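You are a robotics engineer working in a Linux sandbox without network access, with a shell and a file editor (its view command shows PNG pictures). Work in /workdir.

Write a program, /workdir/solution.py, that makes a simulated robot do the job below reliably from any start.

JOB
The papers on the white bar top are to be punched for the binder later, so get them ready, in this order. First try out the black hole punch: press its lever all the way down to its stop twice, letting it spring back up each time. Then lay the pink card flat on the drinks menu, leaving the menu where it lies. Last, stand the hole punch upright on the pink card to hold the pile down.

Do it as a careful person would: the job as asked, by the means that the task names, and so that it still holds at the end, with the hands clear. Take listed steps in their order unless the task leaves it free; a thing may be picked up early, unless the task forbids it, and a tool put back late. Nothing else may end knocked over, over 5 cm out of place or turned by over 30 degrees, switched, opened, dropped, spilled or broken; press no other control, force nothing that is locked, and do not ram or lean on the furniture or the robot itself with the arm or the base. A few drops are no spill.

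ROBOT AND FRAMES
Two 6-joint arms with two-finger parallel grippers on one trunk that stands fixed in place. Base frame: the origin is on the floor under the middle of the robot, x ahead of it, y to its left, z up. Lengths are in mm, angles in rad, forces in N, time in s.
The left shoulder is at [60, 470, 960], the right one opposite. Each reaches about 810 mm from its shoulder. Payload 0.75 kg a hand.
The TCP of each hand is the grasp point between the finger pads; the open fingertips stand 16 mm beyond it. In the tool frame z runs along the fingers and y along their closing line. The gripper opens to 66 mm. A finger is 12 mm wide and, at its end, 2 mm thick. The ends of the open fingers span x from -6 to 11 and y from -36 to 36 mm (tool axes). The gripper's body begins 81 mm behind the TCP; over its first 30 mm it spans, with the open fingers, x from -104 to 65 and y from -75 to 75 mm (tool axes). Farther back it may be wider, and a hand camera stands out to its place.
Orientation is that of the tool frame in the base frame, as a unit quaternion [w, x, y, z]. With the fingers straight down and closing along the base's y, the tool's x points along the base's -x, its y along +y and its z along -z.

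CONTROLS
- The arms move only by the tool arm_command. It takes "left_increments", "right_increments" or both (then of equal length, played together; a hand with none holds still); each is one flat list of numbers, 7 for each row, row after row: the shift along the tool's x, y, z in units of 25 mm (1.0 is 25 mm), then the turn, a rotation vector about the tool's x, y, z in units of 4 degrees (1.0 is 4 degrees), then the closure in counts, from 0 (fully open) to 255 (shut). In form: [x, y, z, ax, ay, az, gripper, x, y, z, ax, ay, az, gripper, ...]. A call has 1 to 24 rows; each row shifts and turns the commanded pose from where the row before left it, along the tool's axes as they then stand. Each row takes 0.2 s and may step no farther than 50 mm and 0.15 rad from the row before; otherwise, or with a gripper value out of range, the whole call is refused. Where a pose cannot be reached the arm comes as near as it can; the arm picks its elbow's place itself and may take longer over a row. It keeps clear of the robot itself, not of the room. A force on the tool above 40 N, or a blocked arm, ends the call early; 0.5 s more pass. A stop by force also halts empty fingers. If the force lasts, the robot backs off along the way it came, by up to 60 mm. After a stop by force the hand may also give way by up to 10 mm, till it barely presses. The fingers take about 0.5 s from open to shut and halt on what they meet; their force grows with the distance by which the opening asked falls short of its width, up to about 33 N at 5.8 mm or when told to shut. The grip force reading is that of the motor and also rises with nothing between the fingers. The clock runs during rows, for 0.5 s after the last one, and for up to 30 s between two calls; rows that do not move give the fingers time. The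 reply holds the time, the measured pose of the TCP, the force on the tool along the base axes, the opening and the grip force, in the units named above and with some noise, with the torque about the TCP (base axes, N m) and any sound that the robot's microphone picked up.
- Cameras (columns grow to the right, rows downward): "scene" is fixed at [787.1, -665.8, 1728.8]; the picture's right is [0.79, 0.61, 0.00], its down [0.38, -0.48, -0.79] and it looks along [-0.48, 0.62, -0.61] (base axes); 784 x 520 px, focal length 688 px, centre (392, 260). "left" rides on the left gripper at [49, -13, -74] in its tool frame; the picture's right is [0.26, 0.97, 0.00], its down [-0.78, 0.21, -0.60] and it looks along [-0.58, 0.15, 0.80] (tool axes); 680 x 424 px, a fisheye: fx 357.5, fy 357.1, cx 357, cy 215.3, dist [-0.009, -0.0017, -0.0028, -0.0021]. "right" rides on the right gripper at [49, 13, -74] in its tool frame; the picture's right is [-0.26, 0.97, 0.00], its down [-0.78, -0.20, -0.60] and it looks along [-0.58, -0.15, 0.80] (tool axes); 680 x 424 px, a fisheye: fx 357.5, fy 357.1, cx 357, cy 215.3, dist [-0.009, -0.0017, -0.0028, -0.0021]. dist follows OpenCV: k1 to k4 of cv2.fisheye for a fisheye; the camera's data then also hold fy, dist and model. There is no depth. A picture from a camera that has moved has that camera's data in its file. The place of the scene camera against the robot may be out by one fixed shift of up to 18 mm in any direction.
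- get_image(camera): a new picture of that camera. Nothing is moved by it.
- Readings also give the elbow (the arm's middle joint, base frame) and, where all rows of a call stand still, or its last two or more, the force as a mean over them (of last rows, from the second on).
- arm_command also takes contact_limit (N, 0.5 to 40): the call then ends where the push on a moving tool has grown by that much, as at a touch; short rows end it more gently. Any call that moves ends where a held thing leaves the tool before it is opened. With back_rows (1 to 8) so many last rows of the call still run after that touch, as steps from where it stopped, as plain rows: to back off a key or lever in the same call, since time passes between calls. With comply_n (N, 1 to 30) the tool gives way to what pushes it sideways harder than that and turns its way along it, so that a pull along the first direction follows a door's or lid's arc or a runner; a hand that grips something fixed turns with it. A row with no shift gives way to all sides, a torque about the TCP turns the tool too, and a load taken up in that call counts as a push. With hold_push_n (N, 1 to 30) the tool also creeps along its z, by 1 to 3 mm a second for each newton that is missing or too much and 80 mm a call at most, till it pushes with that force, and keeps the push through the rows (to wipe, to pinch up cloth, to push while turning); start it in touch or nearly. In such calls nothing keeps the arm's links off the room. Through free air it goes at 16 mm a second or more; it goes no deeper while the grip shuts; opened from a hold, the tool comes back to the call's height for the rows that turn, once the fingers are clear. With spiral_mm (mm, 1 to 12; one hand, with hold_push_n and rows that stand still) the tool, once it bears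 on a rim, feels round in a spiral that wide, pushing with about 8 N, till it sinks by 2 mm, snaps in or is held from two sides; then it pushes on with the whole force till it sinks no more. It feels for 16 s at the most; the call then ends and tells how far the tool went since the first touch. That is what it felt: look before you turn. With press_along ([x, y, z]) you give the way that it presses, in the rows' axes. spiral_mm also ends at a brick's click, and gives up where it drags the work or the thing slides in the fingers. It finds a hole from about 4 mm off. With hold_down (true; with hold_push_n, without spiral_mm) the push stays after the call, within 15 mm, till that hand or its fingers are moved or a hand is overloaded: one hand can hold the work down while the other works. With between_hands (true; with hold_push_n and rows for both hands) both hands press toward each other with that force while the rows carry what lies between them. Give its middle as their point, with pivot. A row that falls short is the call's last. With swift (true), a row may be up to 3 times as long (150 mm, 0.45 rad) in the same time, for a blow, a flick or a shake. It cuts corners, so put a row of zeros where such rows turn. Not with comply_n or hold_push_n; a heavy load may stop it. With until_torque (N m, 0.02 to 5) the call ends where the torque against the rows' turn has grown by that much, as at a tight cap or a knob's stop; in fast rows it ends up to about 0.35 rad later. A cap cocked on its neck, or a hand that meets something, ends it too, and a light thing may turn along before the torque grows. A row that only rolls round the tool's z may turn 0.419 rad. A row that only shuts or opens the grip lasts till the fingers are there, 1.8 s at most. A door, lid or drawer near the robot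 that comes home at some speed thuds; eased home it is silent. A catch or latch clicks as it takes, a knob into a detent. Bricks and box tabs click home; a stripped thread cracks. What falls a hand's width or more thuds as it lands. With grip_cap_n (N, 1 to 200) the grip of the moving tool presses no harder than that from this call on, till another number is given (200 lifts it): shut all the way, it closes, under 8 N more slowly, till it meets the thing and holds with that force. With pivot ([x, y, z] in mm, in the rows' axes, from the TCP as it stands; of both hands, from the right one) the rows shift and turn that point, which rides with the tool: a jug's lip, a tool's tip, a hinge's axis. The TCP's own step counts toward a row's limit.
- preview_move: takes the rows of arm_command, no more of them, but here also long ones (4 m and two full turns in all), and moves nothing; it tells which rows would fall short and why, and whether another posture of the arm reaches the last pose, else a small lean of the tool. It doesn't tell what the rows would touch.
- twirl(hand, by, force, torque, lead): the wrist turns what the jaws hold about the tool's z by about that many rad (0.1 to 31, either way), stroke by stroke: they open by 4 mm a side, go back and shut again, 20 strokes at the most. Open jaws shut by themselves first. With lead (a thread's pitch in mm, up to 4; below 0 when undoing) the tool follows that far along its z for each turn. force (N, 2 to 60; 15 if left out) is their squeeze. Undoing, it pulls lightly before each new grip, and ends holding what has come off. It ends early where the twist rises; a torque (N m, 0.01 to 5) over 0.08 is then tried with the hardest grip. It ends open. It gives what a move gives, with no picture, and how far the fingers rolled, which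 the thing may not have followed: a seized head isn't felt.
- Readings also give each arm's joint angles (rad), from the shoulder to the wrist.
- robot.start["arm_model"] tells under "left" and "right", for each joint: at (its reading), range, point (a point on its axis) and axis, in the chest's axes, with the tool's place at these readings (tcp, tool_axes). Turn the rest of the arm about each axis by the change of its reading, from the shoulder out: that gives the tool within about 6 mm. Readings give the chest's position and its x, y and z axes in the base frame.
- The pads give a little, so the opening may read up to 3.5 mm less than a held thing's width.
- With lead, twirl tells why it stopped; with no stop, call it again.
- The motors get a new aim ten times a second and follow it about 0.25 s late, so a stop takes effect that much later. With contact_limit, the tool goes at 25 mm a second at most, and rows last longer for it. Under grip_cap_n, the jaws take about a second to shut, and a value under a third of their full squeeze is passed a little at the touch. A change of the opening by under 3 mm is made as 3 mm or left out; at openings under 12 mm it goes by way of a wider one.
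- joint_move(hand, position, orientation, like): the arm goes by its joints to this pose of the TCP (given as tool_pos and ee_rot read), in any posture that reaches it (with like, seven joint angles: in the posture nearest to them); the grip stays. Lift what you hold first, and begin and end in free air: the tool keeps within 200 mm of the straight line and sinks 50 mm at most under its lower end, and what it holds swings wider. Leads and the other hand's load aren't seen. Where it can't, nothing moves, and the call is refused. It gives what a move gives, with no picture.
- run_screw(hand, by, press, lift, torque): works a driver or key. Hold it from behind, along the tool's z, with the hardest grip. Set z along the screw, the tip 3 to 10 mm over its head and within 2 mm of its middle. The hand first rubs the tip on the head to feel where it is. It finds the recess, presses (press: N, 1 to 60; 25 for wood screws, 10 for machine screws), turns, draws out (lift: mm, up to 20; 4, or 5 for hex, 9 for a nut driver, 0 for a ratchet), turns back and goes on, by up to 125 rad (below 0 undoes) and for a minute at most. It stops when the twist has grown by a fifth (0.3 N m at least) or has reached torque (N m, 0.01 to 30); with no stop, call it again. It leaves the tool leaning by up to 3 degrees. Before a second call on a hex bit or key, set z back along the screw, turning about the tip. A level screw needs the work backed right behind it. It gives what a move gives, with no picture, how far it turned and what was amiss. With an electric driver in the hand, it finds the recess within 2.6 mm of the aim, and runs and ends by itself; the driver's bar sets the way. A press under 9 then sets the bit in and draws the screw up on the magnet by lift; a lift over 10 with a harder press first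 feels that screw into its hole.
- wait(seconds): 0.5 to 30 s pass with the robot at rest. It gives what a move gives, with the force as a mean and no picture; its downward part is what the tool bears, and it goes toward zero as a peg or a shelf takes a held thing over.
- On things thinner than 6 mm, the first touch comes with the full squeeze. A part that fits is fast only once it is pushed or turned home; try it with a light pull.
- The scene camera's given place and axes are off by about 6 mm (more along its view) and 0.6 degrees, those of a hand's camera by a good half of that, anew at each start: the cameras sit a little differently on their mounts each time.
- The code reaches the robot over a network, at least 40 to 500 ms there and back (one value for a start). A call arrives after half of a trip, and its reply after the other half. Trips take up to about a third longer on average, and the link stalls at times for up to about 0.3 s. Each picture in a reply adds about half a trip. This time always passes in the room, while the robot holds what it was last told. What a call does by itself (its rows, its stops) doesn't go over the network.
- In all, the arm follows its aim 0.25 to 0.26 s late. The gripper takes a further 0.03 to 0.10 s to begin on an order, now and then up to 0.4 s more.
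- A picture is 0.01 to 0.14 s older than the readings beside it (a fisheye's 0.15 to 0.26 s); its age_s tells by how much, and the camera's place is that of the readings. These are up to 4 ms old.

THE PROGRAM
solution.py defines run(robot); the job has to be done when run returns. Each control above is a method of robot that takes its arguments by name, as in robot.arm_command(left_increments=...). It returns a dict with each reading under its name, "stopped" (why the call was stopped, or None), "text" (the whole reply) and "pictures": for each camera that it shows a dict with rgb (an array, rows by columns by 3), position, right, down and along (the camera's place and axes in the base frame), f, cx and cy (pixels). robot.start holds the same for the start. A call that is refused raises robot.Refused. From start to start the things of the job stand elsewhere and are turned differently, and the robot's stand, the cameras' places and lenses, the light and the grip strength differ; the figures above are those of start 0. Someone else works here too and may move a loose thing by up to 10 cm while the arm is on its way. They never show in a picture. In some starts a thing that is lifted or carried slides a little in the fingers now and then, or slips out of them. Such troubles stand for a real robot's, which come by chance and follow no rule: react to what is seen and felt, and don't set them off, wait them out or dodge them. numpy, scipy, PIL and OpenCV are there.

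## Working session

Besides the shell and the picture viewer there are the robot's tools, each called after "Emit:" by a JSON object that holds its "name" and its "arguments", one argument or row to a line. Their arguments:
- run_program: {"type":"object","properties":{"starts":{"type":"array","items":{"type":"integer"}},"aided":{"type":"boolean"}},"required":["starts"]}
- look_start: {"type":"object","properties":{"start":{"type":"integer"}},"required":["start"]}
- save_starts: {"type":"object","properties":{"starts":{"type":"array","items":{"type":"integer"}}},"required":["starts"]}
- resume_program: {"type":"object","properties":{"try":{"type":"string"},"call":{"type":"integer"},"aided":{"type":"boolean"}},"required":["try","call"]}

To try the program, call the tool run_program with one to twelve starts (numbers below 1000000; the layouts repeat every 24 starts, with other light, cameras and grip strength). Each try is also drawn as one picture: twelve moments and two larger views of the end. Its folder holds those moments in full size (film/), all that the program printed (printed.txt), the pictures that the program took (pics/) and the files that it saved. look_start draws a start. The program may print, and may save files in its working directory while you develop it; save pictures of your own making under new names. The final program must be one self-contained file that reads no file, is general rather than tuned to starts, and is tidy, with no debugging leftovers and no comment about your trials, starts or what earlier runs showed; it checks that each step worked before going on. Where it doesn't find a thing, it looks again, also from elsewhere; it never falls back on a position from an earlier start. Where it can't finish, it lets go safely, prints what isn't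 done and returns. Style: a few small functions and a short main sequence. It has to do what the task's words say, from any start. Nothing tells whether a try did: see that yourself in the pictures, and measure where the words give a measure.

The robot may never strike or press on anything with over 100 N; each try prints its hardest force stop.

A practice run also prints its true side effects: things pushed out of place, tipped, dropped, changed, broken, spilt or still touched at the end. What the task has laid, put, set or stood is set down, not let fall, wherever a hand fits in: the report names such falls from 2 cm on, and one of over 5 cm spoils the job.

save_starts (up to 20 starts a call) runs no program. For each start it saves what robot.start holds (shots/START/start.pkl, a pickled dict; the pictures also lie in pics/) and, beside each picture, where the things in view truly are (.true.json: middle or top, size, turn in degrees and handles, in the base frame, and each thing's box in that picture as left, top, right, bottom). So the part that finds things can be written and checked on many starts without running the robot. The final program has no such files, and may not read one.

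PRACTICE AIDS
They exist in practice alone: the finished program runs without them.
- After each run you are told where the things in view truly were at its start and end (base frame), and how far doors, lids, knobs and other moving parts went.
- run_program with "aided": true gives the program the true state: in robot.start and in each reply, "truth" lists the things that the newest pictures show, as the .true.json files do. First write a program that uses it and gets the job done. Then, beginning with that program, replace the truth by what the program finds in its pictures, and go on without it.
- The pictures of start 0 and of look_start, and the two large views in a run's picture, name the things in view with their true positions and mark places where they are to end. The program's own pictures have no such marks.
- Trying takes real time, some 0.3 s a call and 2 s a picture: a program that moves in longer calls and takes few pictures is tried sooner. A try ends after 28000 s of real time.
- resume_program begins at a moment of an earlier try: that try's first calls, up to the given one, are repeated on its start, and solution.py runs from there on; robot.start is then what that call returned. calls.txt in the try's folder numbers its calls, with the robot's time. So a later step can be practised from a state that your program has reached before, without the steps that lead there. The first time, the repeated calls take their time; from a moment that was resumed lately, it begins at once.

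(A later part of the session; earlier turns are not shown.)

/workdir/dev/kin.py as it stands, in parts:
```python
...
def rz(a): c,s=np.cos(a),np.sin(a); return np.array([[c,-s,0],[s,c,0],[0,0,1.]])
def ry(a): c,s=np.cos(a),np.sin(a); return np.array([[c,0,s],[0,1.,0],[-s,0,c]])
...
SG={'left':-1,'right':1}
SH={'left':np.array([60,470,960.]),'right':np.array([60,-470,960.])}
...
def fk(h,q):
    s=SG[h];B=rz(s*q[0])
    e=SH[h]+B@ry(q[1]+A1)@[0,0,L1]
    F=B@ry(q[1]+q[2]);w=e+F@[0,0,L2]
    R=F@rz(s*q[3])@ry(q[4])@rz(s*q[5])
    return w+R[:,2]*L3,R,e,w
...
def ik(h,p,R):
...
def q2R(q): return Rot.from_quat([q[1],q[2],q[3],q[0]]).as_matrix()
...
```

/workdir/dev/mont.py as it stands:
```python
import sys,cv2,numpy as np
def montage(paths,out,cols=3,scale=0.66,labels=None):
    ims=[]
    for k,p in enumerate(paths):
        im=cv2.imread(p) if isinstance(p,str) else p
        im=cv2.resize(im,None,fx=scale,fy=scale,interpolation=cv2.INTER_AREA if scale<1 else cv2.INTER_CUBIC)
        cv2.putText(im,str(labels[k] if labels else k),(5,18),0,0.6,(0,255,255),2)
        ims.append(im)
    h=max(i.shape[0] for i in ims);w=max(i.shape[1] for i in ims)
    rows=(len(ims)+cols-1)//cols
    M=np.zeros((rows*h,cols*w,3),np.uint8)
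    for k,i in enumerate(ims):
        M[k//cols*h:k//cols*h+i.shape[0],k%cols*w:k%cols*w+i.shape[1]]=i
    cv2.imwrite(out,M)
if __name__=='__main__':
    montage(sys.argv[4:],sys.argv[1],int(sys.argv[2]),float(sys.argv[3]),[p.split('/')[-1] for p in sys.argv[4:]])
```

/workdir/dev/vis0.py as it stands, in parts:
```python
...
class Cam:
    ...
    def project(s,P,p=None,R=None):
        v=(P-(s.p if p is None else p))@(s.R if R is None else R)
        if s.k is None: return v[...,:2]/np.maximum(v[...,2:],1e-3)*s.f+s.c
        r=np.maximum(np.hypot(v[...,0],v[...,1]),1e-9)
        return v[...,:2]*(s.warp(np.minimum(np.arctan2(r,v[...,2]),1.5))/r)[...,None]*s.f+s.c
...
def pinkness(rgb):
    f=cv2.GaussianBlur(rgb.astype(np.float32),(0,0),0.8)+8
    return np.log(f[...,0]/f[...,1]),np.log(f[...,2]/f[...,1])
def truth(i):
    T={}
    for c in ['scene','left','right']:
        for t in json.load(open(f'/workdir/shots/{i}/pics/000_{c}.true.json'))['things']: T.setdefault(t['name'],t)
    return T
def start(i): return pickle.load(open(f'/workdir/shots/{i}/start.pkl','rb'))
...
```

View /tmp/z.png

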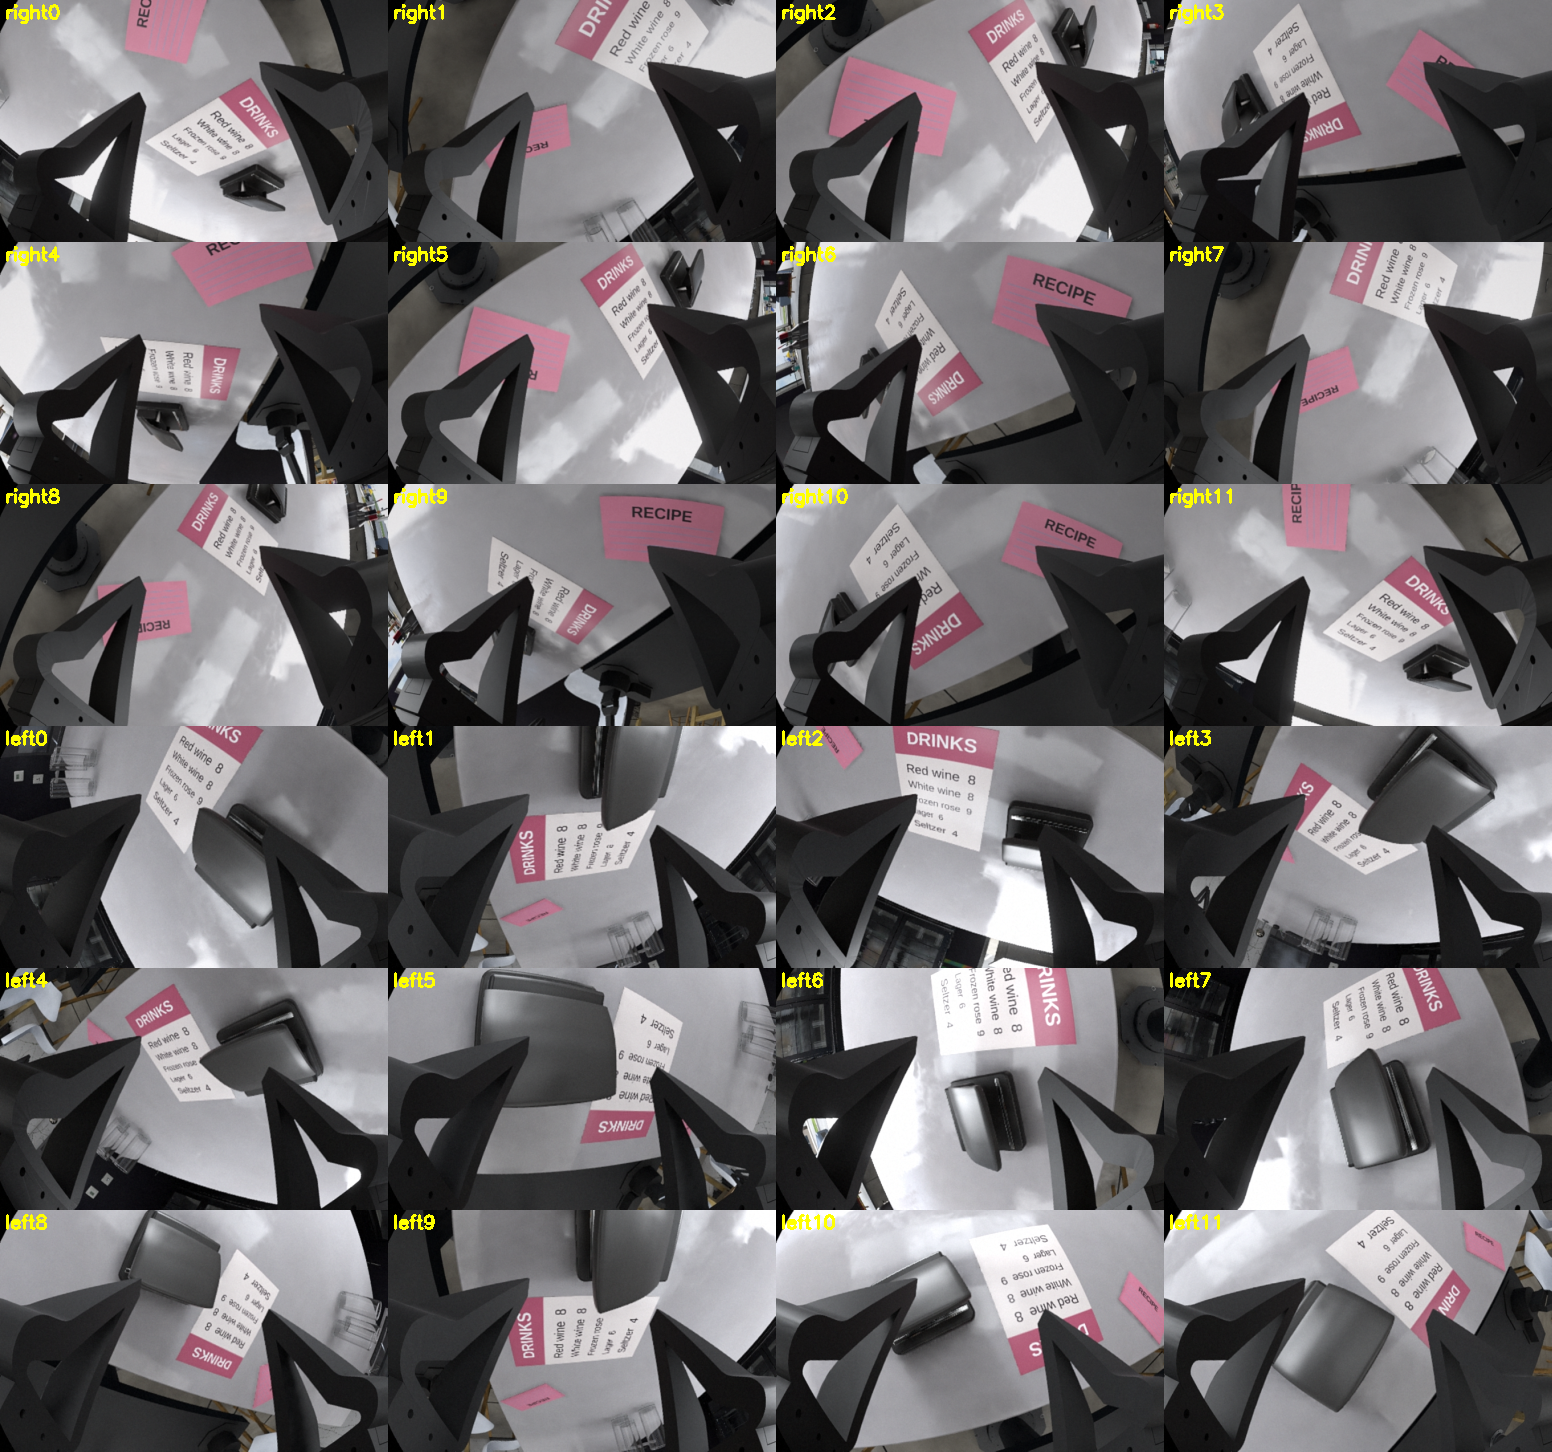

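```bash
cd /workdir/dev; cat > an2.py <<'E'
from vis0 import *
from mont import *
from scipy.ndimage import map_coordinates as mc
import sys
np.set_printoptions(suppress=True,linewidth=200,precision=1)
def seg(a,b,n):
    a=np.array(a,float);b=np.array(b,float);t=np.linspace(0.08,0.92,n)[:,None];d=(b-a)/np.linalg.norm(b-a)
    return a+(b-a)*t,np.tile([d[1],-d[0]],(n,1))
def rect(w,h0,h1):
    c=[(-w/2,h0),(w/2,h0),(w/2,h1),(-w/2,h1)]
    return [seg(c[i],c[(i+1)%4],12) for i in range(4)]
HD=46
def model(T):
    P=[];N=[];K=[]
    for name,parts in (('booking card',[(s,0) for s in rect(127,-38,38)]),('laminated drinks menu',[(s,0) for s in rect(140,105-HD,105)[1:]]+[(rect(140,-105,105-HD)[i],1) for i in (0,1,3)])):
        t=T[name];R=rz(np.radians(t['yaw']));c=np.array(t['centre']);c[2]=1036.5 if 'card' in name else 1036
        for (p,n),k in parts:
            P.append(np.c_[p,0*p[:,0]]@R.T+c);N.append(np.c_[n,0*p[:,0]]@R.T);K+=[k]*len(p)
    return np.vstack(P),np.vstack(N),np.array(K)
def fit(cam,T,dbg=None):
    P,N,K=model(T);rg,bg=pinkness(cam.rgb);lum=np.log(cv2.GaussianBlur(cam.rgb.astype(np.float32).mean(2),(0,0),0.8)+8)
    pink=np.clip(rg-np.median(rg[lum>np.log(100)]),0,0.45)*(lum>np.log(70))
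    pose=lambda x:(cam.p+x[:3],Rot.from_rotvec(x[3:]).as_matrix()@cam.R)
    S=lambda im,uv:mc(im,[uv[...,1],uv[...,0]],order=1,cval=0)
    best=None
    pb=cv2.GaussianBlur(pink,(0,0),2)
    for a in np.arange(-.14,.141,.02):
      for b in np.arange(-.14,.141,.02):
        for c in np.arange(-.12,.121,.04):
            x=np.r_[0,0,0,a,b,c];p,R=pose(x)
            sc=(S(pb,cam.project(P[K==0]-6*N[K==0],p,R))-S(pb,cam.project(P[K==0]+6*N[K==0],p,R))).sum()
            if best is None or sc>best[0]: best=(sc,x)
    x=best[1]
    for span in (14,8,5,3):
        p,R=pose(x);uv=cam.project(P,p,R);t=cam.project(P+np.cross([0,0,1],N),p,R)-uv;n=np.c_[t[:,1],-t[:,0]];n/=np.linalg.norm(n,axis=1)[:,None]
        n*=np.sign(((cam.project(P+N,p,R)-uv)*n).sum(1))[:,None]
        s=np.arange(-span-1.5,span+1.51,.5);Q=uv[:,None]+n[:,None]*s[None,:,None]
        prof=np.where(K[:,None]==0,S(pink,Q),S(lum,Q));g=prof[:,:-6]-prof[:,6:];i=g.argmax(1);st=g.max(1)
        ok=(S(lum,Q).min(1)>np.log(70))&(st>np.where(K==0,.1,.04))
        w=np.maximum(g-0.6*st[:,None],0);off=(w*s[3:-3]).sum(1)/np.maximum(w.sum(1),1e-9)
        tgt=uv+n*off[:,None]
        r=least_squares(lambda x:np.r_[((cam.project(P[ok],*pose(x))-tgt[ok])*n[ok]).sum(1),x[:3]/30],x,loss='cauchy',f_scale=span/4,x_scale=[1,1,1,.003,.003,.003]);x=r.x
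    im=cam.rgb[...,::-1].copy()
    for u,o in zip(cam.project(P,*pose(x)),ok): cv2.circle(im,tuple(u.round().astype(int)),2,(0,255,0) if o else (0,0,255),-1)
    return pose(x),ok.sum(),np.median(np.abs(r.fun)),im
if __name__=='__main__':
  out=[]
  for run,i in (('004_start6',6),('004_start17',17)):
    s,rec=pickle.load(open(f'../runs/{run}/rec.pkl','rb'));T=truth(i);ims=[];qp=None
    for r in rec:
        h=r['hand'];cam=Cam(r['pictures'][h]);(p,R),n,e,im=fit(cam,T);ims.append(im)
        tp=np.array(r['state'][h+'_tool_pos']);tR=q2R(r['state'][h+'_ee_rot'])
        D=R@cam.R.T;tp2=p+D@(tp-cam.p);tR2=D@tR
        q=np.delete(r['state'][h+'_joint angles'],2)
        near=lambda L:min(L,key=lambda x:np.abs(x-q).sum()) if L else q*np.nan
        qt=near(ik(h,tp2,tR2));qm=near(ik(h,tp,tR));qc=near(ik(h,*r['cmd']))
        print(i,r['tag'].ljust(8),n,round(e,1),'dp',tp2-tp,'drot(w)',np.degrees(Rot.from_matrix(D).as_rotvec()),'drot(tool)',np.degrees(Rot.from_matrix(tR.T@tR2).as_rotvec()),'dq',np.degrees(qt-qm),'| q',np.degrees(q).round(),'| trk',np.degrees(qm-qc))
        out.append(dict(i=i,h=h,n=n,e=e,q=q,qt=qt,qm=qm,qc=qc,tp=tp,tR=tR,tp2=tp2,tR2=tR2,cam=(cam.p,cam.R),true=(p,R)))
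    montage(ims,f'/tmp/z{i}.png',4,0.57)
  pickle.dump(out,open('/tmp/errs.pkl','wb'))
E
python3 an2.py
```

```text
6 right0   92 0.2 dp [-1.8 -1.   7.4] drot(w) [ 0.3  0.6 -1.9] drot(tool) [-0.4  0.1  2. ] dq [-0.1  1.1 -3.4  0.3  2.6  2. ] | q [ 45.  19.  42.  -2. 109. -26.] | trk [ 0.4  0.4 -0.8 -0.7  0.8  0.6]
6 right1   65 0.1 dp [-0.7 -2.9  7.6] drot(w) [ 1.1  0.8 -1.7] drot(tool) [0.  0.6 2.1] dq [-0.4  0.4 -2.3  0.7  1.8  1.4] | q [ 57.  22.  41. -12.  97.  92.] | trk [ 0.1  0.3 -0.2 -0.4  0.4 -0.3]
6 right2   76 1.9 dp [0. 0. 0.] drot(w) [-0.  0.  0.] drot(tool) [-0. -0.  0.] dq [-0.  0.  0.  0.  0. -0.] | q [21.  7. 73. 45. 87. 34.] | trk [ 0.3  2.  -0.8 -0.9  0.2  0.4]
6 right3   85 0.2 dp [-3.2 -4.7  5. ] drot(w) [ 1.1  0.7 -1.8] drot(tool) [ 0.3 -0.2  2.1] dq [-0.4 -0.9  0.3  0.5  0.5  1.7] | q [  38.   10.   58.   -1.   84. -131.] | trk [ 0.1  0.1 -0.1 -0.4  0.2  0.1]
6 right4   89 0.2 dp [-1.9 -3.2  5.4] drot(w) [ 0.4  0.6 -1.7] drot(tool) [-0.  -0.4  1.8] dq [-0.4 -0.1 -1.   0.5  1.1  1.8] | q [ 32.  24.  36.  10. 110. -77.] | trk [ 0.5  0.3 -0.5 -0.7  0.1  0. ]
6 right5   102 0.2 dp [ 2.  -6.   4.8] drot(w) [ 0.2  1.6 -1. ] drot(tool) [-0.2  0.5  1.8] dq [-1.2  0.4 -1.3  0.8  1.6  1.6] | q [21.  4. 71. 42. 89. 38.] | trk [ 0.3  1.9 -0.5 -0.6  0.1  0. ]
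6 right6   97 0.2 dp [-4.4 -4.1  4.1] drot(w) [ 1.3  0.5 -1.6] drot(tool) [ 0.2 -0.2  2.1] dq [-0.1 -1.1  0.5  0.4  0.4  1.8] | q [  44.   -1.   80.  -12.   69. -107.] | trk [ 0.1  2.  -0.6 -0.4  0.4  0.5]
6 right7   73 0.1 dp [ 0.2 -5.1  6.8] drot(w) [ 1.   1.2 -1.5] drot(tool) [0.1 0.6 2. ] dq [-0.8  0.  -1.6  1.   1.5  1.4] | q [51. 13. 46.  0. 92. 98.] | trk [ 0.4  0.4 -0.6 -0.9  0.6  0.2]
6 right8   90 0.2 dp [ 2.3 -6.8  4.6] drot(w) [ 0.4  1.9 -0.9] drot(tool) [0.  0.6 2. ] dq [-1.5  0.6 -1.4  0.9  2.   1.6] | q [19. -3. 76. 44. 84. 57.] | trk [ 0.3  1.6 -0.5 -0.8 -0.1  0.4]
6 right9   103 0.2 dp [-3.2 -3.7  4.9] drot(w) [ 0.7  0.5 -1.8] drot(tool) [ 0.2 -0.2  2. ] dq [-0.3 -0.9  0.3  0.4  0.4  1.8] | q [  31.   17.   47.    8.   98. -104.] | trk [ 0.1  0.2 -0.3 -0.6  0.1  0.6]
6 right10  88 0.2 dp [-4.  -2.9  5.2] drot(w) [ 1.4  0.1 -1.7] drot(tool) [ 0.3 -0.3  2.2] dq [ 0.  -0.9  0.3  0.3  0.4  2. ] | q [  53.   22.   41.  -25.  100. -114.] | trk [ 0.2  0.5 -0.6 -0.5  0.2 -0.1]
6 right11  71 1.9 dp [0. 0. 0.] drot(w) [0. 0. 0.] drot(tool) [-0. -0. -0.] dq [0. 0. 0. 0. 0. 0.] | q [ 48.  22.  36.  -6. 114. -14.] | trk [ 0.4  1.5 -1.1 -0.8  0.5 -0.1]
6 left0    45 0.1 dp [-1.4 -0.6  5.4] drot(w) [-1.8 -0.9  0.8] drot(tool) [ 2.  -0.7  0. ] dq [-0.2 -1.3  1.7  1.2 -2.  -0.6] | q [23.  9. 68. 41. 80. 41.] | trk [ 0.1 -0.5  0.7 -0.7 -0.3 -0.1]
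6 left1    104 0.1 dp [-1.3 -2.  -0.1] drot(w) [-1.8  0.3 -1.2] drot(tool) [ 0.3 -2.1  0.5] dq [-0.5 -1.   1.6  2.  -1.7 -0.8] | q [ 43.  16.  50.  -8.  95. -51.] | trk [ 0.3 -0.1  0.4 -0.5 -0.1  0.4]
6 left2    80 0.1 dp [-1.4 -2.5  1.5] drot(w) [-1.4 -0.1 -1.4] drot(tool) [1.8 0.1 1. ] dq [-0.2 -2.2  4.   1.5 -3.  -0.5] | q [ 52.  30.  19.  -5. 112.  46.] | trk [ 0.5  1.3 -1.3 -0.8  0.8 -0.2]
6 left3    65 0.1 dp [ 0.  -1.2  2.3] drot(w) [-2.2 -0.1 -1. ] drot(tool) [ 1.2 -1.8  1. ] dq [-0.7 -1.3  2.4  2.  -2.  -1.3] | q [ 29.  29.  27.  19. 114. -23.] | trk [ 0.4  2.3 -1.1 -0.6  0.4  0.6]
6 left4    90 0.1 dp [-1.5 -1.3  2.9] drot(w) [-2.2 -0.5 -0.6] drot(tool) [ 1.5 -1.5  0.9] dq [-0.5 -2.9  5.3  1.2 -3.4 -1.9] | q [ 25.  29.  22.  30. 118.   2.] | trk [ 0.5  1.8 -2.3 -0.5  1.1  0.8]
6 left5    60 0.1 dp [-0.3 -0.8  2.2] drot(w) [-1.4  0.  -0.6] drot(tool) [-1.5 -0.4 -0.1] dq [-0.5 -0.4  0.5  1.7 -0.7 -0.9] | q [  32.   13.   61.    6.   73. -137.] | trk [ 0.3  1.8 -0.2 -0.8  0.1  0.4]
6 left6    45 0.1 dp [-2.  -0.5 -1.6] drot(w) [-1.6 -0.3 -1. ] drot(tool) [1.  1.7 0.1] dq [-0.3 -1.9  3.7  1.2 -3.4 -0.2] | q [ 53.  15.  50. -11.  80. 116.] | trk [ 0.4  0.3 -0.1 -0.8  0.3  0.1]
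6 left7    51 0.1 dp [1.7 0.9 4.3] drot(w) [-1.7 -0.4  0.8] drot(tool) [ 1.7  0.6 -0.6] dq [-0.5 -0.5  0.7  1.5 -1.3 -0.5] | q [25. -0. 81. 40. 64. 73.] | trk [ 0.2  1.9 -0.7 -0.6  0.4  0.2]
6 left8    93 0.1 dp [-1.8 -2.1  0.3] drot(w) [-1.2  0.1 -1.2] drot(tool) [-1.4 -1.   0.4] dq [-0.4 -0.9  1.4  1.7 -1.4 -0.6] | q [  39.   12.   45.  -10.   92. -117.] | trk [ 0.5 -0.2  0.5 -0.7 -0.3  0.2]
6 left9    99 0.1 dp [-1.2 -1.8  0.2] drot(w) [-1.8  0.1 -1.3] drot(tool) [ 0.1 -2.1  0.8] dq [-0.5 -1.7  2.9  2.  -2.4 -0.6] | q [ 41.  26.  32.  -5. 106. -54.] | trk [ 0.4  0.3 -0.4 -0.7  0.3  0. ]
6 left10   99 0.2 dp [-1.1 -1.8 -0.7] drot(w) [-0.7  0.8 -1. ] drot(tool) [-1.4 -0.3 -0. ] dq [-0.4 -0.2  0.   1.7 -0.5 -0.9] | q [  55.    7.   67.  -30.   69. -153.] | trk [ 0.4  1.5  0.4 -0.7  0.   0.6]
6 left11   109 0.1 dp [-1.5 -0.7  4.6] drot(w) [-1.2 -0.7 -0.1] drot(tool) [-0.2  1.4  0.1] dq [-0.1 -1.   1.2  0.9 -1.4 -0.5] | q [ 26.  17.  50.  26.  78. 153.] | trk [ 0.5  0.1 -0.  -0.9  0.1 -0.1]
17 right0   92 0.2 dp [-1.5  5.7 -5.8] drot(w) [-1.7 -2.6  0.4] drot(tool) [ 1.  -1.9 -2.2] dq [ 1.4 -1.3  2.5 -2.4 -2.6 -2. ] | q [15. 21. 50. 44. 90. 42.] | trk [-0.1 -0.4  0.4 -0.6  0.2  0.1]
17 right1   96 0.2 dp [-1.4  5.6 -5.3] drot(w) [-1.6 -2.5  0.4] drot(tool) [ 0.9 -1.9 -2.2] dq [ 1.4 -1.2  2.3 -2.5 -2.5 -1.8] | q [16. 21. 49. 41. 91. 45.] | trk [-0.1  2.   0.6 -0.3 -0.2 -0.3]
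17 right2   78 0.2 dp [3.9 1.1 3.6] drot(w) [-2.2 -2.6  2.2] drot(tool) [ 0.9  2.1 -3.4] dq [ 0.5 -0.1  0.2 -2.1 -1.5 -2.3] | q [  35.   15.   59.  -12.   74. -108.] | trk [ 0.3  1.9  0.  -0.7  0.3  0.4]
17 right3   99 0.2 dp [ 0.2  5.8 -3.8] drot(w) [-1.9 -2.5  0.3] drot(tool) [ 0.4 -2.  -2.3] dq [ 1.5 -0.5  0.8 -2.6 -1.8 -1.2] | q [15. 12. 57. 42. 84. 62.] | trk [ 0.4  1.8  0.  -0.8  0.1 -0.1]
17 right4   102 0.1 dp [3.9 5.6 5. ] drot(w) [-1.9 -2.5  1.5] drot(tool) [-1.5  1.1 -3. ] dq [ 0.8  1.2 -2.2 -1.9 -0.2 -2. ] | q [ 40.  18.  47. -12.  74. 173.] | trk [ 0.3 -0.2  0.5 -0.6  0.2 -0.1]
17 right5   113 0.2 dp [-0.6  5.2  0.8] drot(w) [-2.5 -2.9  0.7] drot(tool) [-0.8 -1.1 -3.6] dq [ 1.7  0.  -0.2 -3.3 -1.3 -0.4] | q [25. -8. 89. 33. 48. 93.] | trk [ 0.6  1.7 -0.5 -1.2  0.1  0.8]
17 right6   120 0.2 dp [1.5 5.6 3.8] drot(w) [-2.3 -2.9  1.1] drot(tool) [-1.1 -0.2 -3.7] dq [ 1.3  0.6 -1.1 -2.8 -0.6 -0.9] | q [ 30.  -7.  85.  16.  46. 128.] | trk [ 0.1 -0.2  0.3 -0.3  0.3 -0.2]
17 right7   95 0.2 dp [3.3 7.7 3.2] drot(w) [-1.6 -2.2  1.1] drot(tool) [-1.7 -0.6 -2.3] dq [nan nan nan nan nan nan] | q [ 39.  33.  22.  -4.  89. 132.] | trk [ 0.1  1.8 -3.6 -0.3  2.1 -0.2]
17 right8   94 0.2 dp [-0.7  6.1 -2.5] drot(w) [-1.4 -2.8  0.9] drot(tool) [-0.1 -2.1 -2.5] dq [ 1.5 -0.7  1.6 -2.5 -2.3 -1.3] | q [29. 21. 46. 21. 85. 64.] | trk [ 0.4  2.4 -0.8 -0.8  0.7  0.5]
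17 right9   118 0.2 dp [-0.1  8.8 -4.8] drot(w) [-1.6 -2.1 -0.4] drot(tool) [-0.  -2.1 -1.7] dq [ 1.4 -1.7  2.9 -2.7 -2.3 -2.5] | q [  2.  33.  33.  66. 100.  75.] | trk [ 0.2 -0.3 -0.  -0.6  0.2  0.3]
17 right10  91 0.2 dp [0.1 9.1 4.8] drot(w) [-1.7 -2.5  1.9] drot(tool) [-1.6 -0.3 -3.2] dq [ 1.3  1.  -1.8 -2.1 -0.1 -1.5] | q [ 46.  16.  60. -14.  65. 126.] | trk [ 0.2  2.1 -0.4 -0.2  0.5  0. ]
17 right11  95 0.2 dp [-1.9  5.4 -5.1] drot(w) [-1.9 -2.7  0.7] drot(tool) [ 0.9 -1.9 -2.7] dq [ 1.5 -0.9  1.6 -2.5 -2.3 -1.6] | q [18. 14. 64. 40. 78. 44.] | trk [ 0.1  2.  -0.6 -0.6  0.2  0.4]
17 left0    53 0.1 dp [ 0.9 -3.8 -3.9] drot(w) [-1.1  0.8 -0. ] drot(tool) [ 0.1 -1.2 -0.5] dq [-0.3  0.3  0.1  1.4 -0.6  0.6] | q [ 53.  23.  37. -22. 100. -81.] | trk [ 0.2 -0.3  0.8 -0.3  0.2  0.1]
17 left1    70 0.1 dp [-2.1 -2.7 -5.7] drot(w) [-1.1  0.4  0.4] drot(tool) [-0.6  0.1 -1.1] dq [ 0.2 -0.4  1.6  0.1 -1.3  1.8] | q [  58.   10.   62.  -30.   70. -154.] | trk [ 0.2  1.9 -0.2 -0.4  0.5  0.4]
17 left2    48 0.1 dp [-0.5 -2.4 -0.5] drot(w) [-1.4  0.7  0.6] drot(tool) [-0.6  0.9 -1.2] dq [-0.1 -0.5  1.5  1.1 -1.4  0.6] | q [ 30.  22.  43.  25.  80. 155.] | trk [ 0.3  0.4 -0.6 -0.6  0.5 -0. ]
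17 left3    99 0.1 dp [-1.9 -4.4 -3.2] drot(w) [-1.2  0.5  0.4] drot(tool) [-0.8  0.  -1.2] dq [ 0.3 -0.3  1.3  0.4 -1.3  1.5] | q [  45.   11.   51.  -10.   78. -155.] | trk [ 0.1  2.1 -0.7 -0.3  0.7  0.2]
17 left4    30 0.2 dp [ 71.5 -22.7  42.8] drot(w) [-0.7 22.1  1.1] drot(tool) [-18.1  -1.3 -12.7] dq [nan nan nan nan nan nan] | q [ 45.  10.  64.   4.  64. 130.] | trk [ 0.3  2.  -0.5 -0.9  0.7  0.3]
17 left5    57 0.1 dp [-0.1 -0.8 -3.3] drot(w) [-1.6  0.9  0.5] drot(tool) [ 0.2  1.  -1.6] dq [-0.4 -0.5  1.5  1.1 -1.6  1. ] | q [ 56.  10.  65. -11.  65. 113.] | trk [ 0.3  1.6 -0.5 -0.6  0.2  0.8]
17 left6    109 0.2 dp [ 1.5 -4.1 -2.6] drot(w) [-1.1  0.6 -0. ] drot(tool) [ 0.5 -1.1 -0.4] dq [-0.3  0.6 -0.6  1.4 -0.4  0.7] | q [ 47.  32.  16. -10. 117. -51.] | trk [ 0.4  0.8  0.  -0.5  0.2  0.2]
17 left7    82 0.1 dp [-0.2 -3.9 -5.7] drot(w) [-1.2  0.6  0.2] drot(tool) [ 0.3 -1.1 -0.8] dq [-0.2 -0.2  1.2  1.2 -1.3  1.3] | q [ 59.  15.  50. -29.  98. -60.] | trk [ 0.3  2.3 -0.8 -0.3  0.7  0.5]
17 left8    24 0.1 dp [  7.7 -31.6   6.8] drot(w) [-1.9  4.1  0.1] drot(tool) [-3.   2.4 -2.4] dq [nan nan nan nan nan nan] | q [ 49.  27.  34.  -1.  87. 121.] | trk [ 0.3  0.7 -1.  -0.3  0.8 -0.1]
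17 left9    70 0.1 dp [ 2.3 -3.9 -6.4] drot(w) [-1.   0.2 -0.4] drot(tool) [-0.3 -1.  -0.3] dq [-0.3 -3.3  7.6  2.6 -3.6  4.1] | q [ 69.  35.  14. -50. 117. -80.] | trk [ 0.2  1.5 -1.1 -0.5  0.4 -0.5]
17 left10   37 0.1 dp [ 1.  -0.3 -2.5] drot(w) [-1.5  0.6 -0.1] drot(tool) [ 0.1  1.5 -0.6] dq [-0.6 -2.8  6.   1.6 -3.9  0. ] | q [ 47.  42.   3.   2. 104. 114.] | trk [ 0.4  3.  -5.4 -0.7  3.3  0. ]
17 left11   85 0.2 dp [ 2.4 -1.9 -0.6] drot(w) [-1.3  0.7  0. ] drot(tool) [ 0.8  1.  -0.6] dq [nan nan nan nan nan nan] | q [ 53.  41.  10. -10. 106.  72.] | trk [-21.9  12.7 -24.7  45.4  -4.6 139. ]
```

```bash
cd /workdir/dev; cat > an3.py <<'E'
from vis0 import *
np.set_printoptions(suppress=True,linewidth=200,precision=2)
O=pickle.load(open('/tmp/errs.pkl','rb'))
def grav(h,q):
    # horizontal lever arms of rough masses
    p,R,e,w=fk(h,q);s=SG[h];B=rz(s*q[0]);ay=B[:,1];F=B@ry(q[1]+q[2])
    ms=[(0.8,SH[h]*0.3+e*0.7,1),(0.75,e*0.4+w*0.6,2),(1.0,w+R@[-8,0,90],5)]
    ax=[(None,None),(SH[h],ay),(e,ay),(w,s*F[:,2]),(w,(F@rz(s*q[3]))[:,1]),(w,s*R[:,2])]
    return np.array([0]+[sum(np.cross(c-ax[j][0],[0,0,-9.81*m])@ax[j][1]/1000 for m,c,k in ms if k>=j) for j in range(1,6)])
for i in (6,17):
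  for h in ('right','left'):
    D=[o for o in O if o['i']==i and o['h']==h and o['e']<1 and o['n']>40]
    print(i,h,'fk err',np.max([np.abs(fk(h,o['q'])[0]-o['tp']).max() for o in D]))
    for mode in (0,1,2):
        def res(x):
            r=[]
            for o in D:
                q=o['q'];p0,R0=fk(h,q)[:2]
                p,R=fk(h,q+np.radians(x[:6])+(np.radians(x[12:18])*grav(h,q) if mode>=1 else 0))[:2]
                cp=o['tR'].T@(o['cam'][0]-o['tp']);cR=o['tR'].T@o['cam'][1]
                p=p+o['tp']-p0;R=R@R0.T@o['tR']
                pc=p+R@(cp+x[6:9]);Rc=R@Rot.from_rotvec(np.radians(x[9:12])).as_matrix()@cR
                if mode==2: Y=rz(np.radians(x[20]));pc=Y@(pc-[480,0,0])+[480+x[18],x[19],0];Rc=Y@Rc
                r+=list(pc-o['true'][0])+list(np.degrees(Rot.from_matrix(Rc@o['true'][1].T).as_rotvec())*4)
            return np.r_[r,x[:6]/3,x[6:9]/3,x[9:12]/.4,x[12:18]/1,x[18:]/0.5]
        r=least_squares(res,np.zeros(21),loss='soft_l1');e=r.fun[:6*len(D)].reshape(-1,6)
        print('  ',mode,'dq',r.x[:6],'mount',r.x[6:12],'flex',r.x[13:18],'rms',np.sqrt((e**2).mean(0))/[1,1,1,4,4,4])
E
python3 an3.py
```

```text
6 right fk err 0.6537333613393912
   0 dq [-0.44 -0.24  0.24  0.56  0.07  1.67] mount [-1.52  1.33 -6.3   0.15  0.2  -0.  ] flex [0. 0. 0. 0. 0.] rms [0.73 0.35 1.01 0.15 0.11 0.13]
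   1 dq [-0.45  0.46  0.78  0.6   0.16  1.66] mount [-1.44  1.32 -6.29  0.13  0.2  -0.  ] flex [-0.1  -0.13  0.2  -0.29 -0.09] rms [0.44 0.47 0.98 0.09 0.1  0.14]
   2 dq [-0.3   0.09  0.61  0.45  0.11  2.01] mount [-1.46  1.45 -5.96  0.07  0.17  0.  ] flex [-0.05 -0.09  0.2  -0.18 -0.17] rms [0.33 0.43 0.92 0.07 0.07 0.11]
6 left fk err 0.5981358923233984
   0 dq [-0.39 -0.87  1.21  1.62 -1.35 -0.73] mount [ 0.83  0.36  1.07  0.19 -0.27  0.01] flex [0. 0. 0. 0. 0.] rms [1.12 0.78 0.97 0.17 0.17 0.08]
   1 dq [-0.4  -0.81  1.9   1.63 -1.34 -0.73] mount [ 0.72  0.34  1.23  0.2  -0.28  0.01] flex [-0.01 -0.16  0.21 -0.04  0.  ] rms [1.09 0.76 0.95 0.15 0.17 0.08]
   2 dq [-0.43 -0.64  1.56  1.69 -1.27 -0.84] mount [ 0.7   0.36  1.09  0.18 -0.27  0.01] flex [-0.02 -0.12  0.19 -0.08  0.06] rms [1.07 0.72 0.91 0.16 0.17 0.08]
17 right fk err 0.7408740842381576
   0 dq [ 0.92 -0.23  0.36 -2.22 -1.4  -1.63] mount [ 4.02  0.18  2.44  0.12 -0.09 -0.02] flex [0. 0. 0. 0. 0.] rms [0.85 0.37 1.04 0.11 0.15 0.04]
   1 dq [ 0.91 -0.34  1.08 -2.17 -1.46 -1.65] mount [ 4.    0.29  2.61  0.07 -0.06 -0.02] flex [ 0.01 -0.16  0.23  0.24  0.24] rms [0.85 0.36 0.89 0.11 0.14 0.05]
   2 dq [ 0.89 -0.13  1.07 -2.1  -1.43 -1.84] mount [ 3.73  0.64  2.33  0.15  0.03 -0.03] flex [ 0.   -0.18  0.27  0.22  0.3 ] rms [0.65 0.34 0.94 0.1  0.11 0.07]
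17 left fk err 0.962617578222762
   0 dq [-0.19 -0.29  0.67  1.18 -0.83  0.81] mount [-1.67  0.79  2.3   0.19  0.01 -0.02] flex [0. 0. 0. 0. 0.] rms [0.89 0.57 1.26 0.1  0.16 0.14]
   1 dq [-0.19 -0.02  0.69  1.19 -0.83  0.81] mount [-1.65  0.75  2.18  0.19  0.01 -0.02] flex [-0.03 -0.   -0.1  -0.06  0.06] rms [0.95 0.52 1.24 0.1  0.16 0.13]
   2 dq [-0.19  0.03  0.66  1.18 -0.83  0.83] mount [-1.65  0.76  2.11  0.2   0.01 -0.02] flex [-0.03 -0.01 -0.11 -0.05  0.07] rms [0.94 0.5  1.23 0.1  0.16 0.13]
```

```bash
cd /workdir/dev; cat > carve.py <<'E'
from vis0 import *
from mont import *
O=pickle.load(open('/tmp/errs.pkl','rb'))
k=0;views=[]
for run,i in (('004_start6',6),('004_start17',17)):
    s,rec=pickle.load(open(f'../runs/{run}/rec.pkl','rb'));T=truth(i)
    for r in rec:
        o=O[k];k+=1
        if o['e']>1 or o['n']<40: continue
        cam=Cam(r['pictures'][r['hand']]);cam.p,cam.R=o['true']
        t=T['hole punch'];R=rz(np.radians(t['yaw']));c=np.array([*t['centre'][:2],1035])
        cam.p=R.T@(cam.p-c);cam.R=R.T@cam.R
        views.append((f"{i}{r['tag']}",cam))
pickle.dump(views,open('/tmp/views.pkl','wb'))
ims=[];lab=[]
for n,cam in views:
    uv=cam.project(np.array([0,0,35.]));d=np.linalg.norm(cam.p-[0,0,35])
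    if not(40<uv[0]<640 and 20<uv[1]<400) or d>330: continue
    z=(np.array([0,0,35])-cam.p)/d;x=np.cross(z,[0,0,1]);x/=np.linalg.norm(x);y=np.cross(z,x)
    g=np.arange(-100,100,.5);X,Y=np.meshgrid(g,g);P=np.array([0,0,35])+X[...,None]*x+Y[...,None]*y
    u=cam.project(P).astype(np.float32);im=cv2.remap(cam.rgb,u[...,0],u[...,1],cv2.INTER_CUBIC)[...,::-1]
    ims.append((255*(im/255.)**.6).astype(np.uint8));lab.append(n+' '+str(cam.p.round().astype(int)))
print(len(ims));montage(ims[:20],'/tmp/z.png',5,0.78,lab)
E
python3 carve.py
```

```text
21
```

View /tmp/z.png

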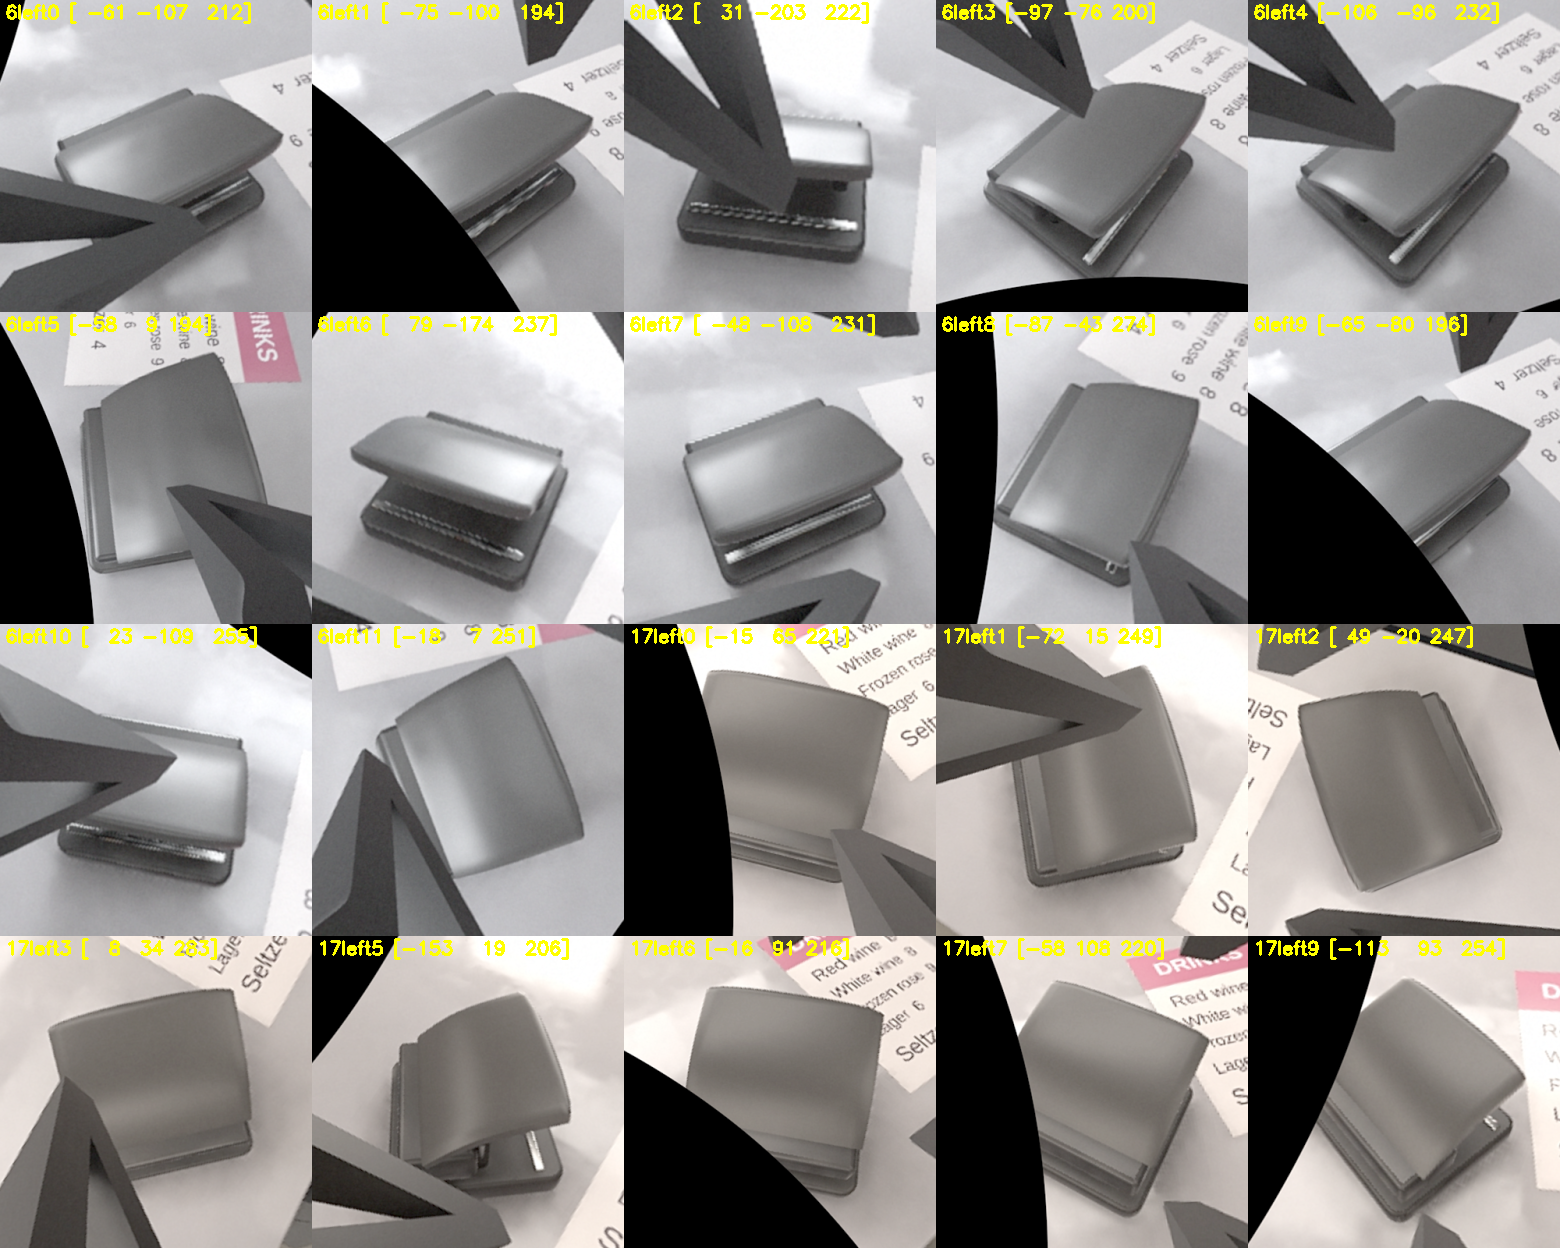

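```bash
cd /workdir/dev; cat > an4.py <<'E'
from vis0 import *
import re
np.set_printoptions(suppress=True,linewidth=200,precision=2)
src=open('an3.py').read();exec(src[src.index('def grav'):src.index('for i in (6,17)')])
O=pickle.load(open('/tmp/errs.pkl','rb'))
for i in (6,17):
  for h in ('right','left'):
    D=[o for o in O if o['i']==i and o['h']==h]
    rows=[]
    for a,b in zip(D,D[1:]):
        if b['q'][2]<.5: continue
        rows.append((np.degrees(b['qc']-a['qc']),np.degrees(b['q']-b['qc']),grav(h,b['q'])))
    d,l,g=map(np.array,zip(*rows))
    for j in range(6):
        k=np.argsort(d[:,j])
        if j in(1,2) or (i==6): print(i,h,j,' '.join(f"({d[n,j]:.0f}|{l[n,j]:.1f}|{g[n,j]:.1f})" for n in k))
E
python3 an4.py
python3 - <<'E'
import sys; sys.path.insert(0,'/workdir/dev')
from vis0 import *
for i in (0,6,17,8):
    s=start(i)
    for h in ('left','right'):
        m=s['arm_model'][h];P=np.array(m['point']);print(i,h,np.linalg.norm(P[3]-P[1]),np.linalg.norm(P[5]-P[3]),np.linalg.norm(P[5]-m['tcp']),np.arctan2(*(P[3]-P[1])[[0,2]])-m['at'][1],np.arctan2(*(P[5]-P[3])[[0,2]])-m['at'][1]-m['at'][3], s['pictures'][h]['f'])
E
```

```text
6 right 0 (-37|0.4|0.0) (-32|0.3|0.0) (-11|0.2|0.0) (-6|0.5|0.0) (-5|0.4|0.0) (7|0.4|0.0) (12|0.1|0.0) (13|0.1|0.0) (18|0.1|0.0) (22|0.1|0.0) (23|0.2|0.0)
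6 right 1 (-22|1.9|6.2) (-17|1.6|5.4) (-17|2.1|6.6) (-5|2.0|5.9) (-1|1.7|7.6) (3|0.4|7.9) (5|0.5|7.8) (5|0.1|6.9) (13|0.3|7.8) (16|0.4|6.9) (21|0.1|7.3)
6 right 2 (-33|-0.5|4.1) (-29|-0.2|4.1) (-21|-0.6|3.8) (-16|-0.1|4.3) (-6|-0.5|4.0) (-4|-1.4|3.8) (-1|-0.5|4.1) (8|-0.5|4.6) (30|-0.6|4.4) (32|-0.8|4.4) (35|-0.5|4.4)
6 right 3 (-54|-0.6|0.1) (-46|-0.5|-0.0) (-36|-0.6|-0.2) (-33|-0.6|0.3) (-11|-0.3|0.2) (11|-0.8|-0.2) (12|-0.9|0.1) (19|-0.8|0.1) (32|-0.6|-0.5) (44|-0.7|-0.5) (57|-0.8|-0.6)
6 right 4 (-21|0.1|0.3) (-20|0.3|0.4) (-13|0.7|0.3) (-9|0.3|0.2) (-7|-0.0|0.3) (-3|0.3|0.4) (1|0.2|0.2) (14|-0.0|0.3) (14|0.8|0.2) (23|0.5|0.4) (26|0.2|0.2)
6 right 5 (-165|0.2|-0.0) (-161|0.5|-0.0) (-146|0.5|-0.0) (-59|0.3|0.1) (-41|0.5|0.1) (-10|-0.2|-0.0) (54|-0.0|-0.0) (100|-0.2|-0.0) (115|-0.0|0.1) (119|-0.5|0.0) (205|0.1|0.0)
6 left 0 (-29|0.6|0.0) (-28|0.1|0.0) (2|0.4|0.0) (7|0.3|0.0) (14|0.5|0.0) (14|0.4|0.0) (20|0.2|0.0) (21|0.3|0.0)
6 left 1 (-21|1.5|6.7) (-17|1.9|6.1) (-16|1.8|7.4) (4|0.4|7.4) (6|-0.1|7.4) (12|-0.0|7.7) (14|0.0|8.1) (14|-0.0|6.8)
6 left 2 (-37|0.3|4.0) (-18|0.4|4.2) (-16|0.2|4.4) (-13|0.0|3.9) (-11|-0.3|4.3) (31|-0.8|4.7) (34|0.4|4.5) (37|-0.3|4.5)
6 left 3 (-49|-0.7|0.1) (-49|-0.4|0.1) (-25|-0.7|0.4) (-23|-0.8|-0.1) (-18|-0.7|0.2) (5|-0.9|0.0) (51|-0.6|-0.4) (56|-0.8|-0.3)
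6 left 4 (-44|0.2|0.4) (-37|-0.0|0.5) (-16|0.5|0.4) (7|0.3|0.5) (9|-0.1|0.4) (14|0.1|0.3) (15|0.0|0.3) (28|-0.1|0.4)
6 left 5 (-190|0.2|-0.0) (-139|0.4|-0.0) (-100|0.5|0.0) (-93|0.3|-0.0) (-43|0.1|0.1) (63|0.0|-0.0) (254|-0.1|0.0) (307|-0.1|-0.0)
17 right 1 (-27|1.7|5.3) (-19|2.1|7.8) (-12|2.4|8.1) (-5|1.9|7.6) (-3|2.0|7.9) (-3|1.8|7.1) (-2|2.0|7.5) (2|-0.3|5.4) (7|-0.3|7.7) (14|-0.1|8.8)
17 right 2 (-13|-0.2|4.0) (-11|0.5|4.4) (-5|0.5|4.9) (-2|-0.1|4.4) (-1|0.6|4.3) (4|-0.7|4.6) (11|0.1|4.6) (20|-0.7|4.4) (27|-0.4|4.7) (44|-0.5|4.9)
17 left 1 (-18|2.3|7.2) (-15|1.9|7.1) (-13|2.0|6.9) (-1|2.0|7.2) (0|1.5|7.1) (13|0.3|8.1) (14|0.7|8.4)
17 left 2 (-19|-0.7|4.3) (-16|-0.9|4.2) (1|-0.5|4.6) (8|-0.5|4.3) (13|-0.4|4.7) (26|-0.2|4.5) (34|-0.8|4.1)
0 left 305.82388722923525 300.03699771861466 199.70530789140284 0.19575901424497086 -0.00015581273697140574 357.5
0 right 305.86707897385753 300.03753098570854 199.7046318942052 0.19587970366250523 0.00019418726302888878 357.5
6 left 305.86707897385753 300.00588327564515 199.7057335180941 0.19604970366250524 -1.963500095469861e-05 357.5
6 right 305.8379309372858 300.06980854461176 199.80272770910813 0.1957852766565106 4.038014051954697e-05 357.5
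17 left 305.8949329426691 300.06914203229894 199.70493233768664 0.19575222669043177 0.00023192793625037567 357.5
17 right 305.8379309372858 299.9749822901903 199.80290288181502 0.1959552766565106 -0.00024593735110722825 357.5
8 left 305.80966302587626 299.9446782325034 199.70112668685675 0.19604053715302353 -0.00011424775394619502 357.5
8 right 305.80987557631295 300.03738100443417 199.80422918446948 0.19590278153350274 -0.00016977459158029617 357.5
```

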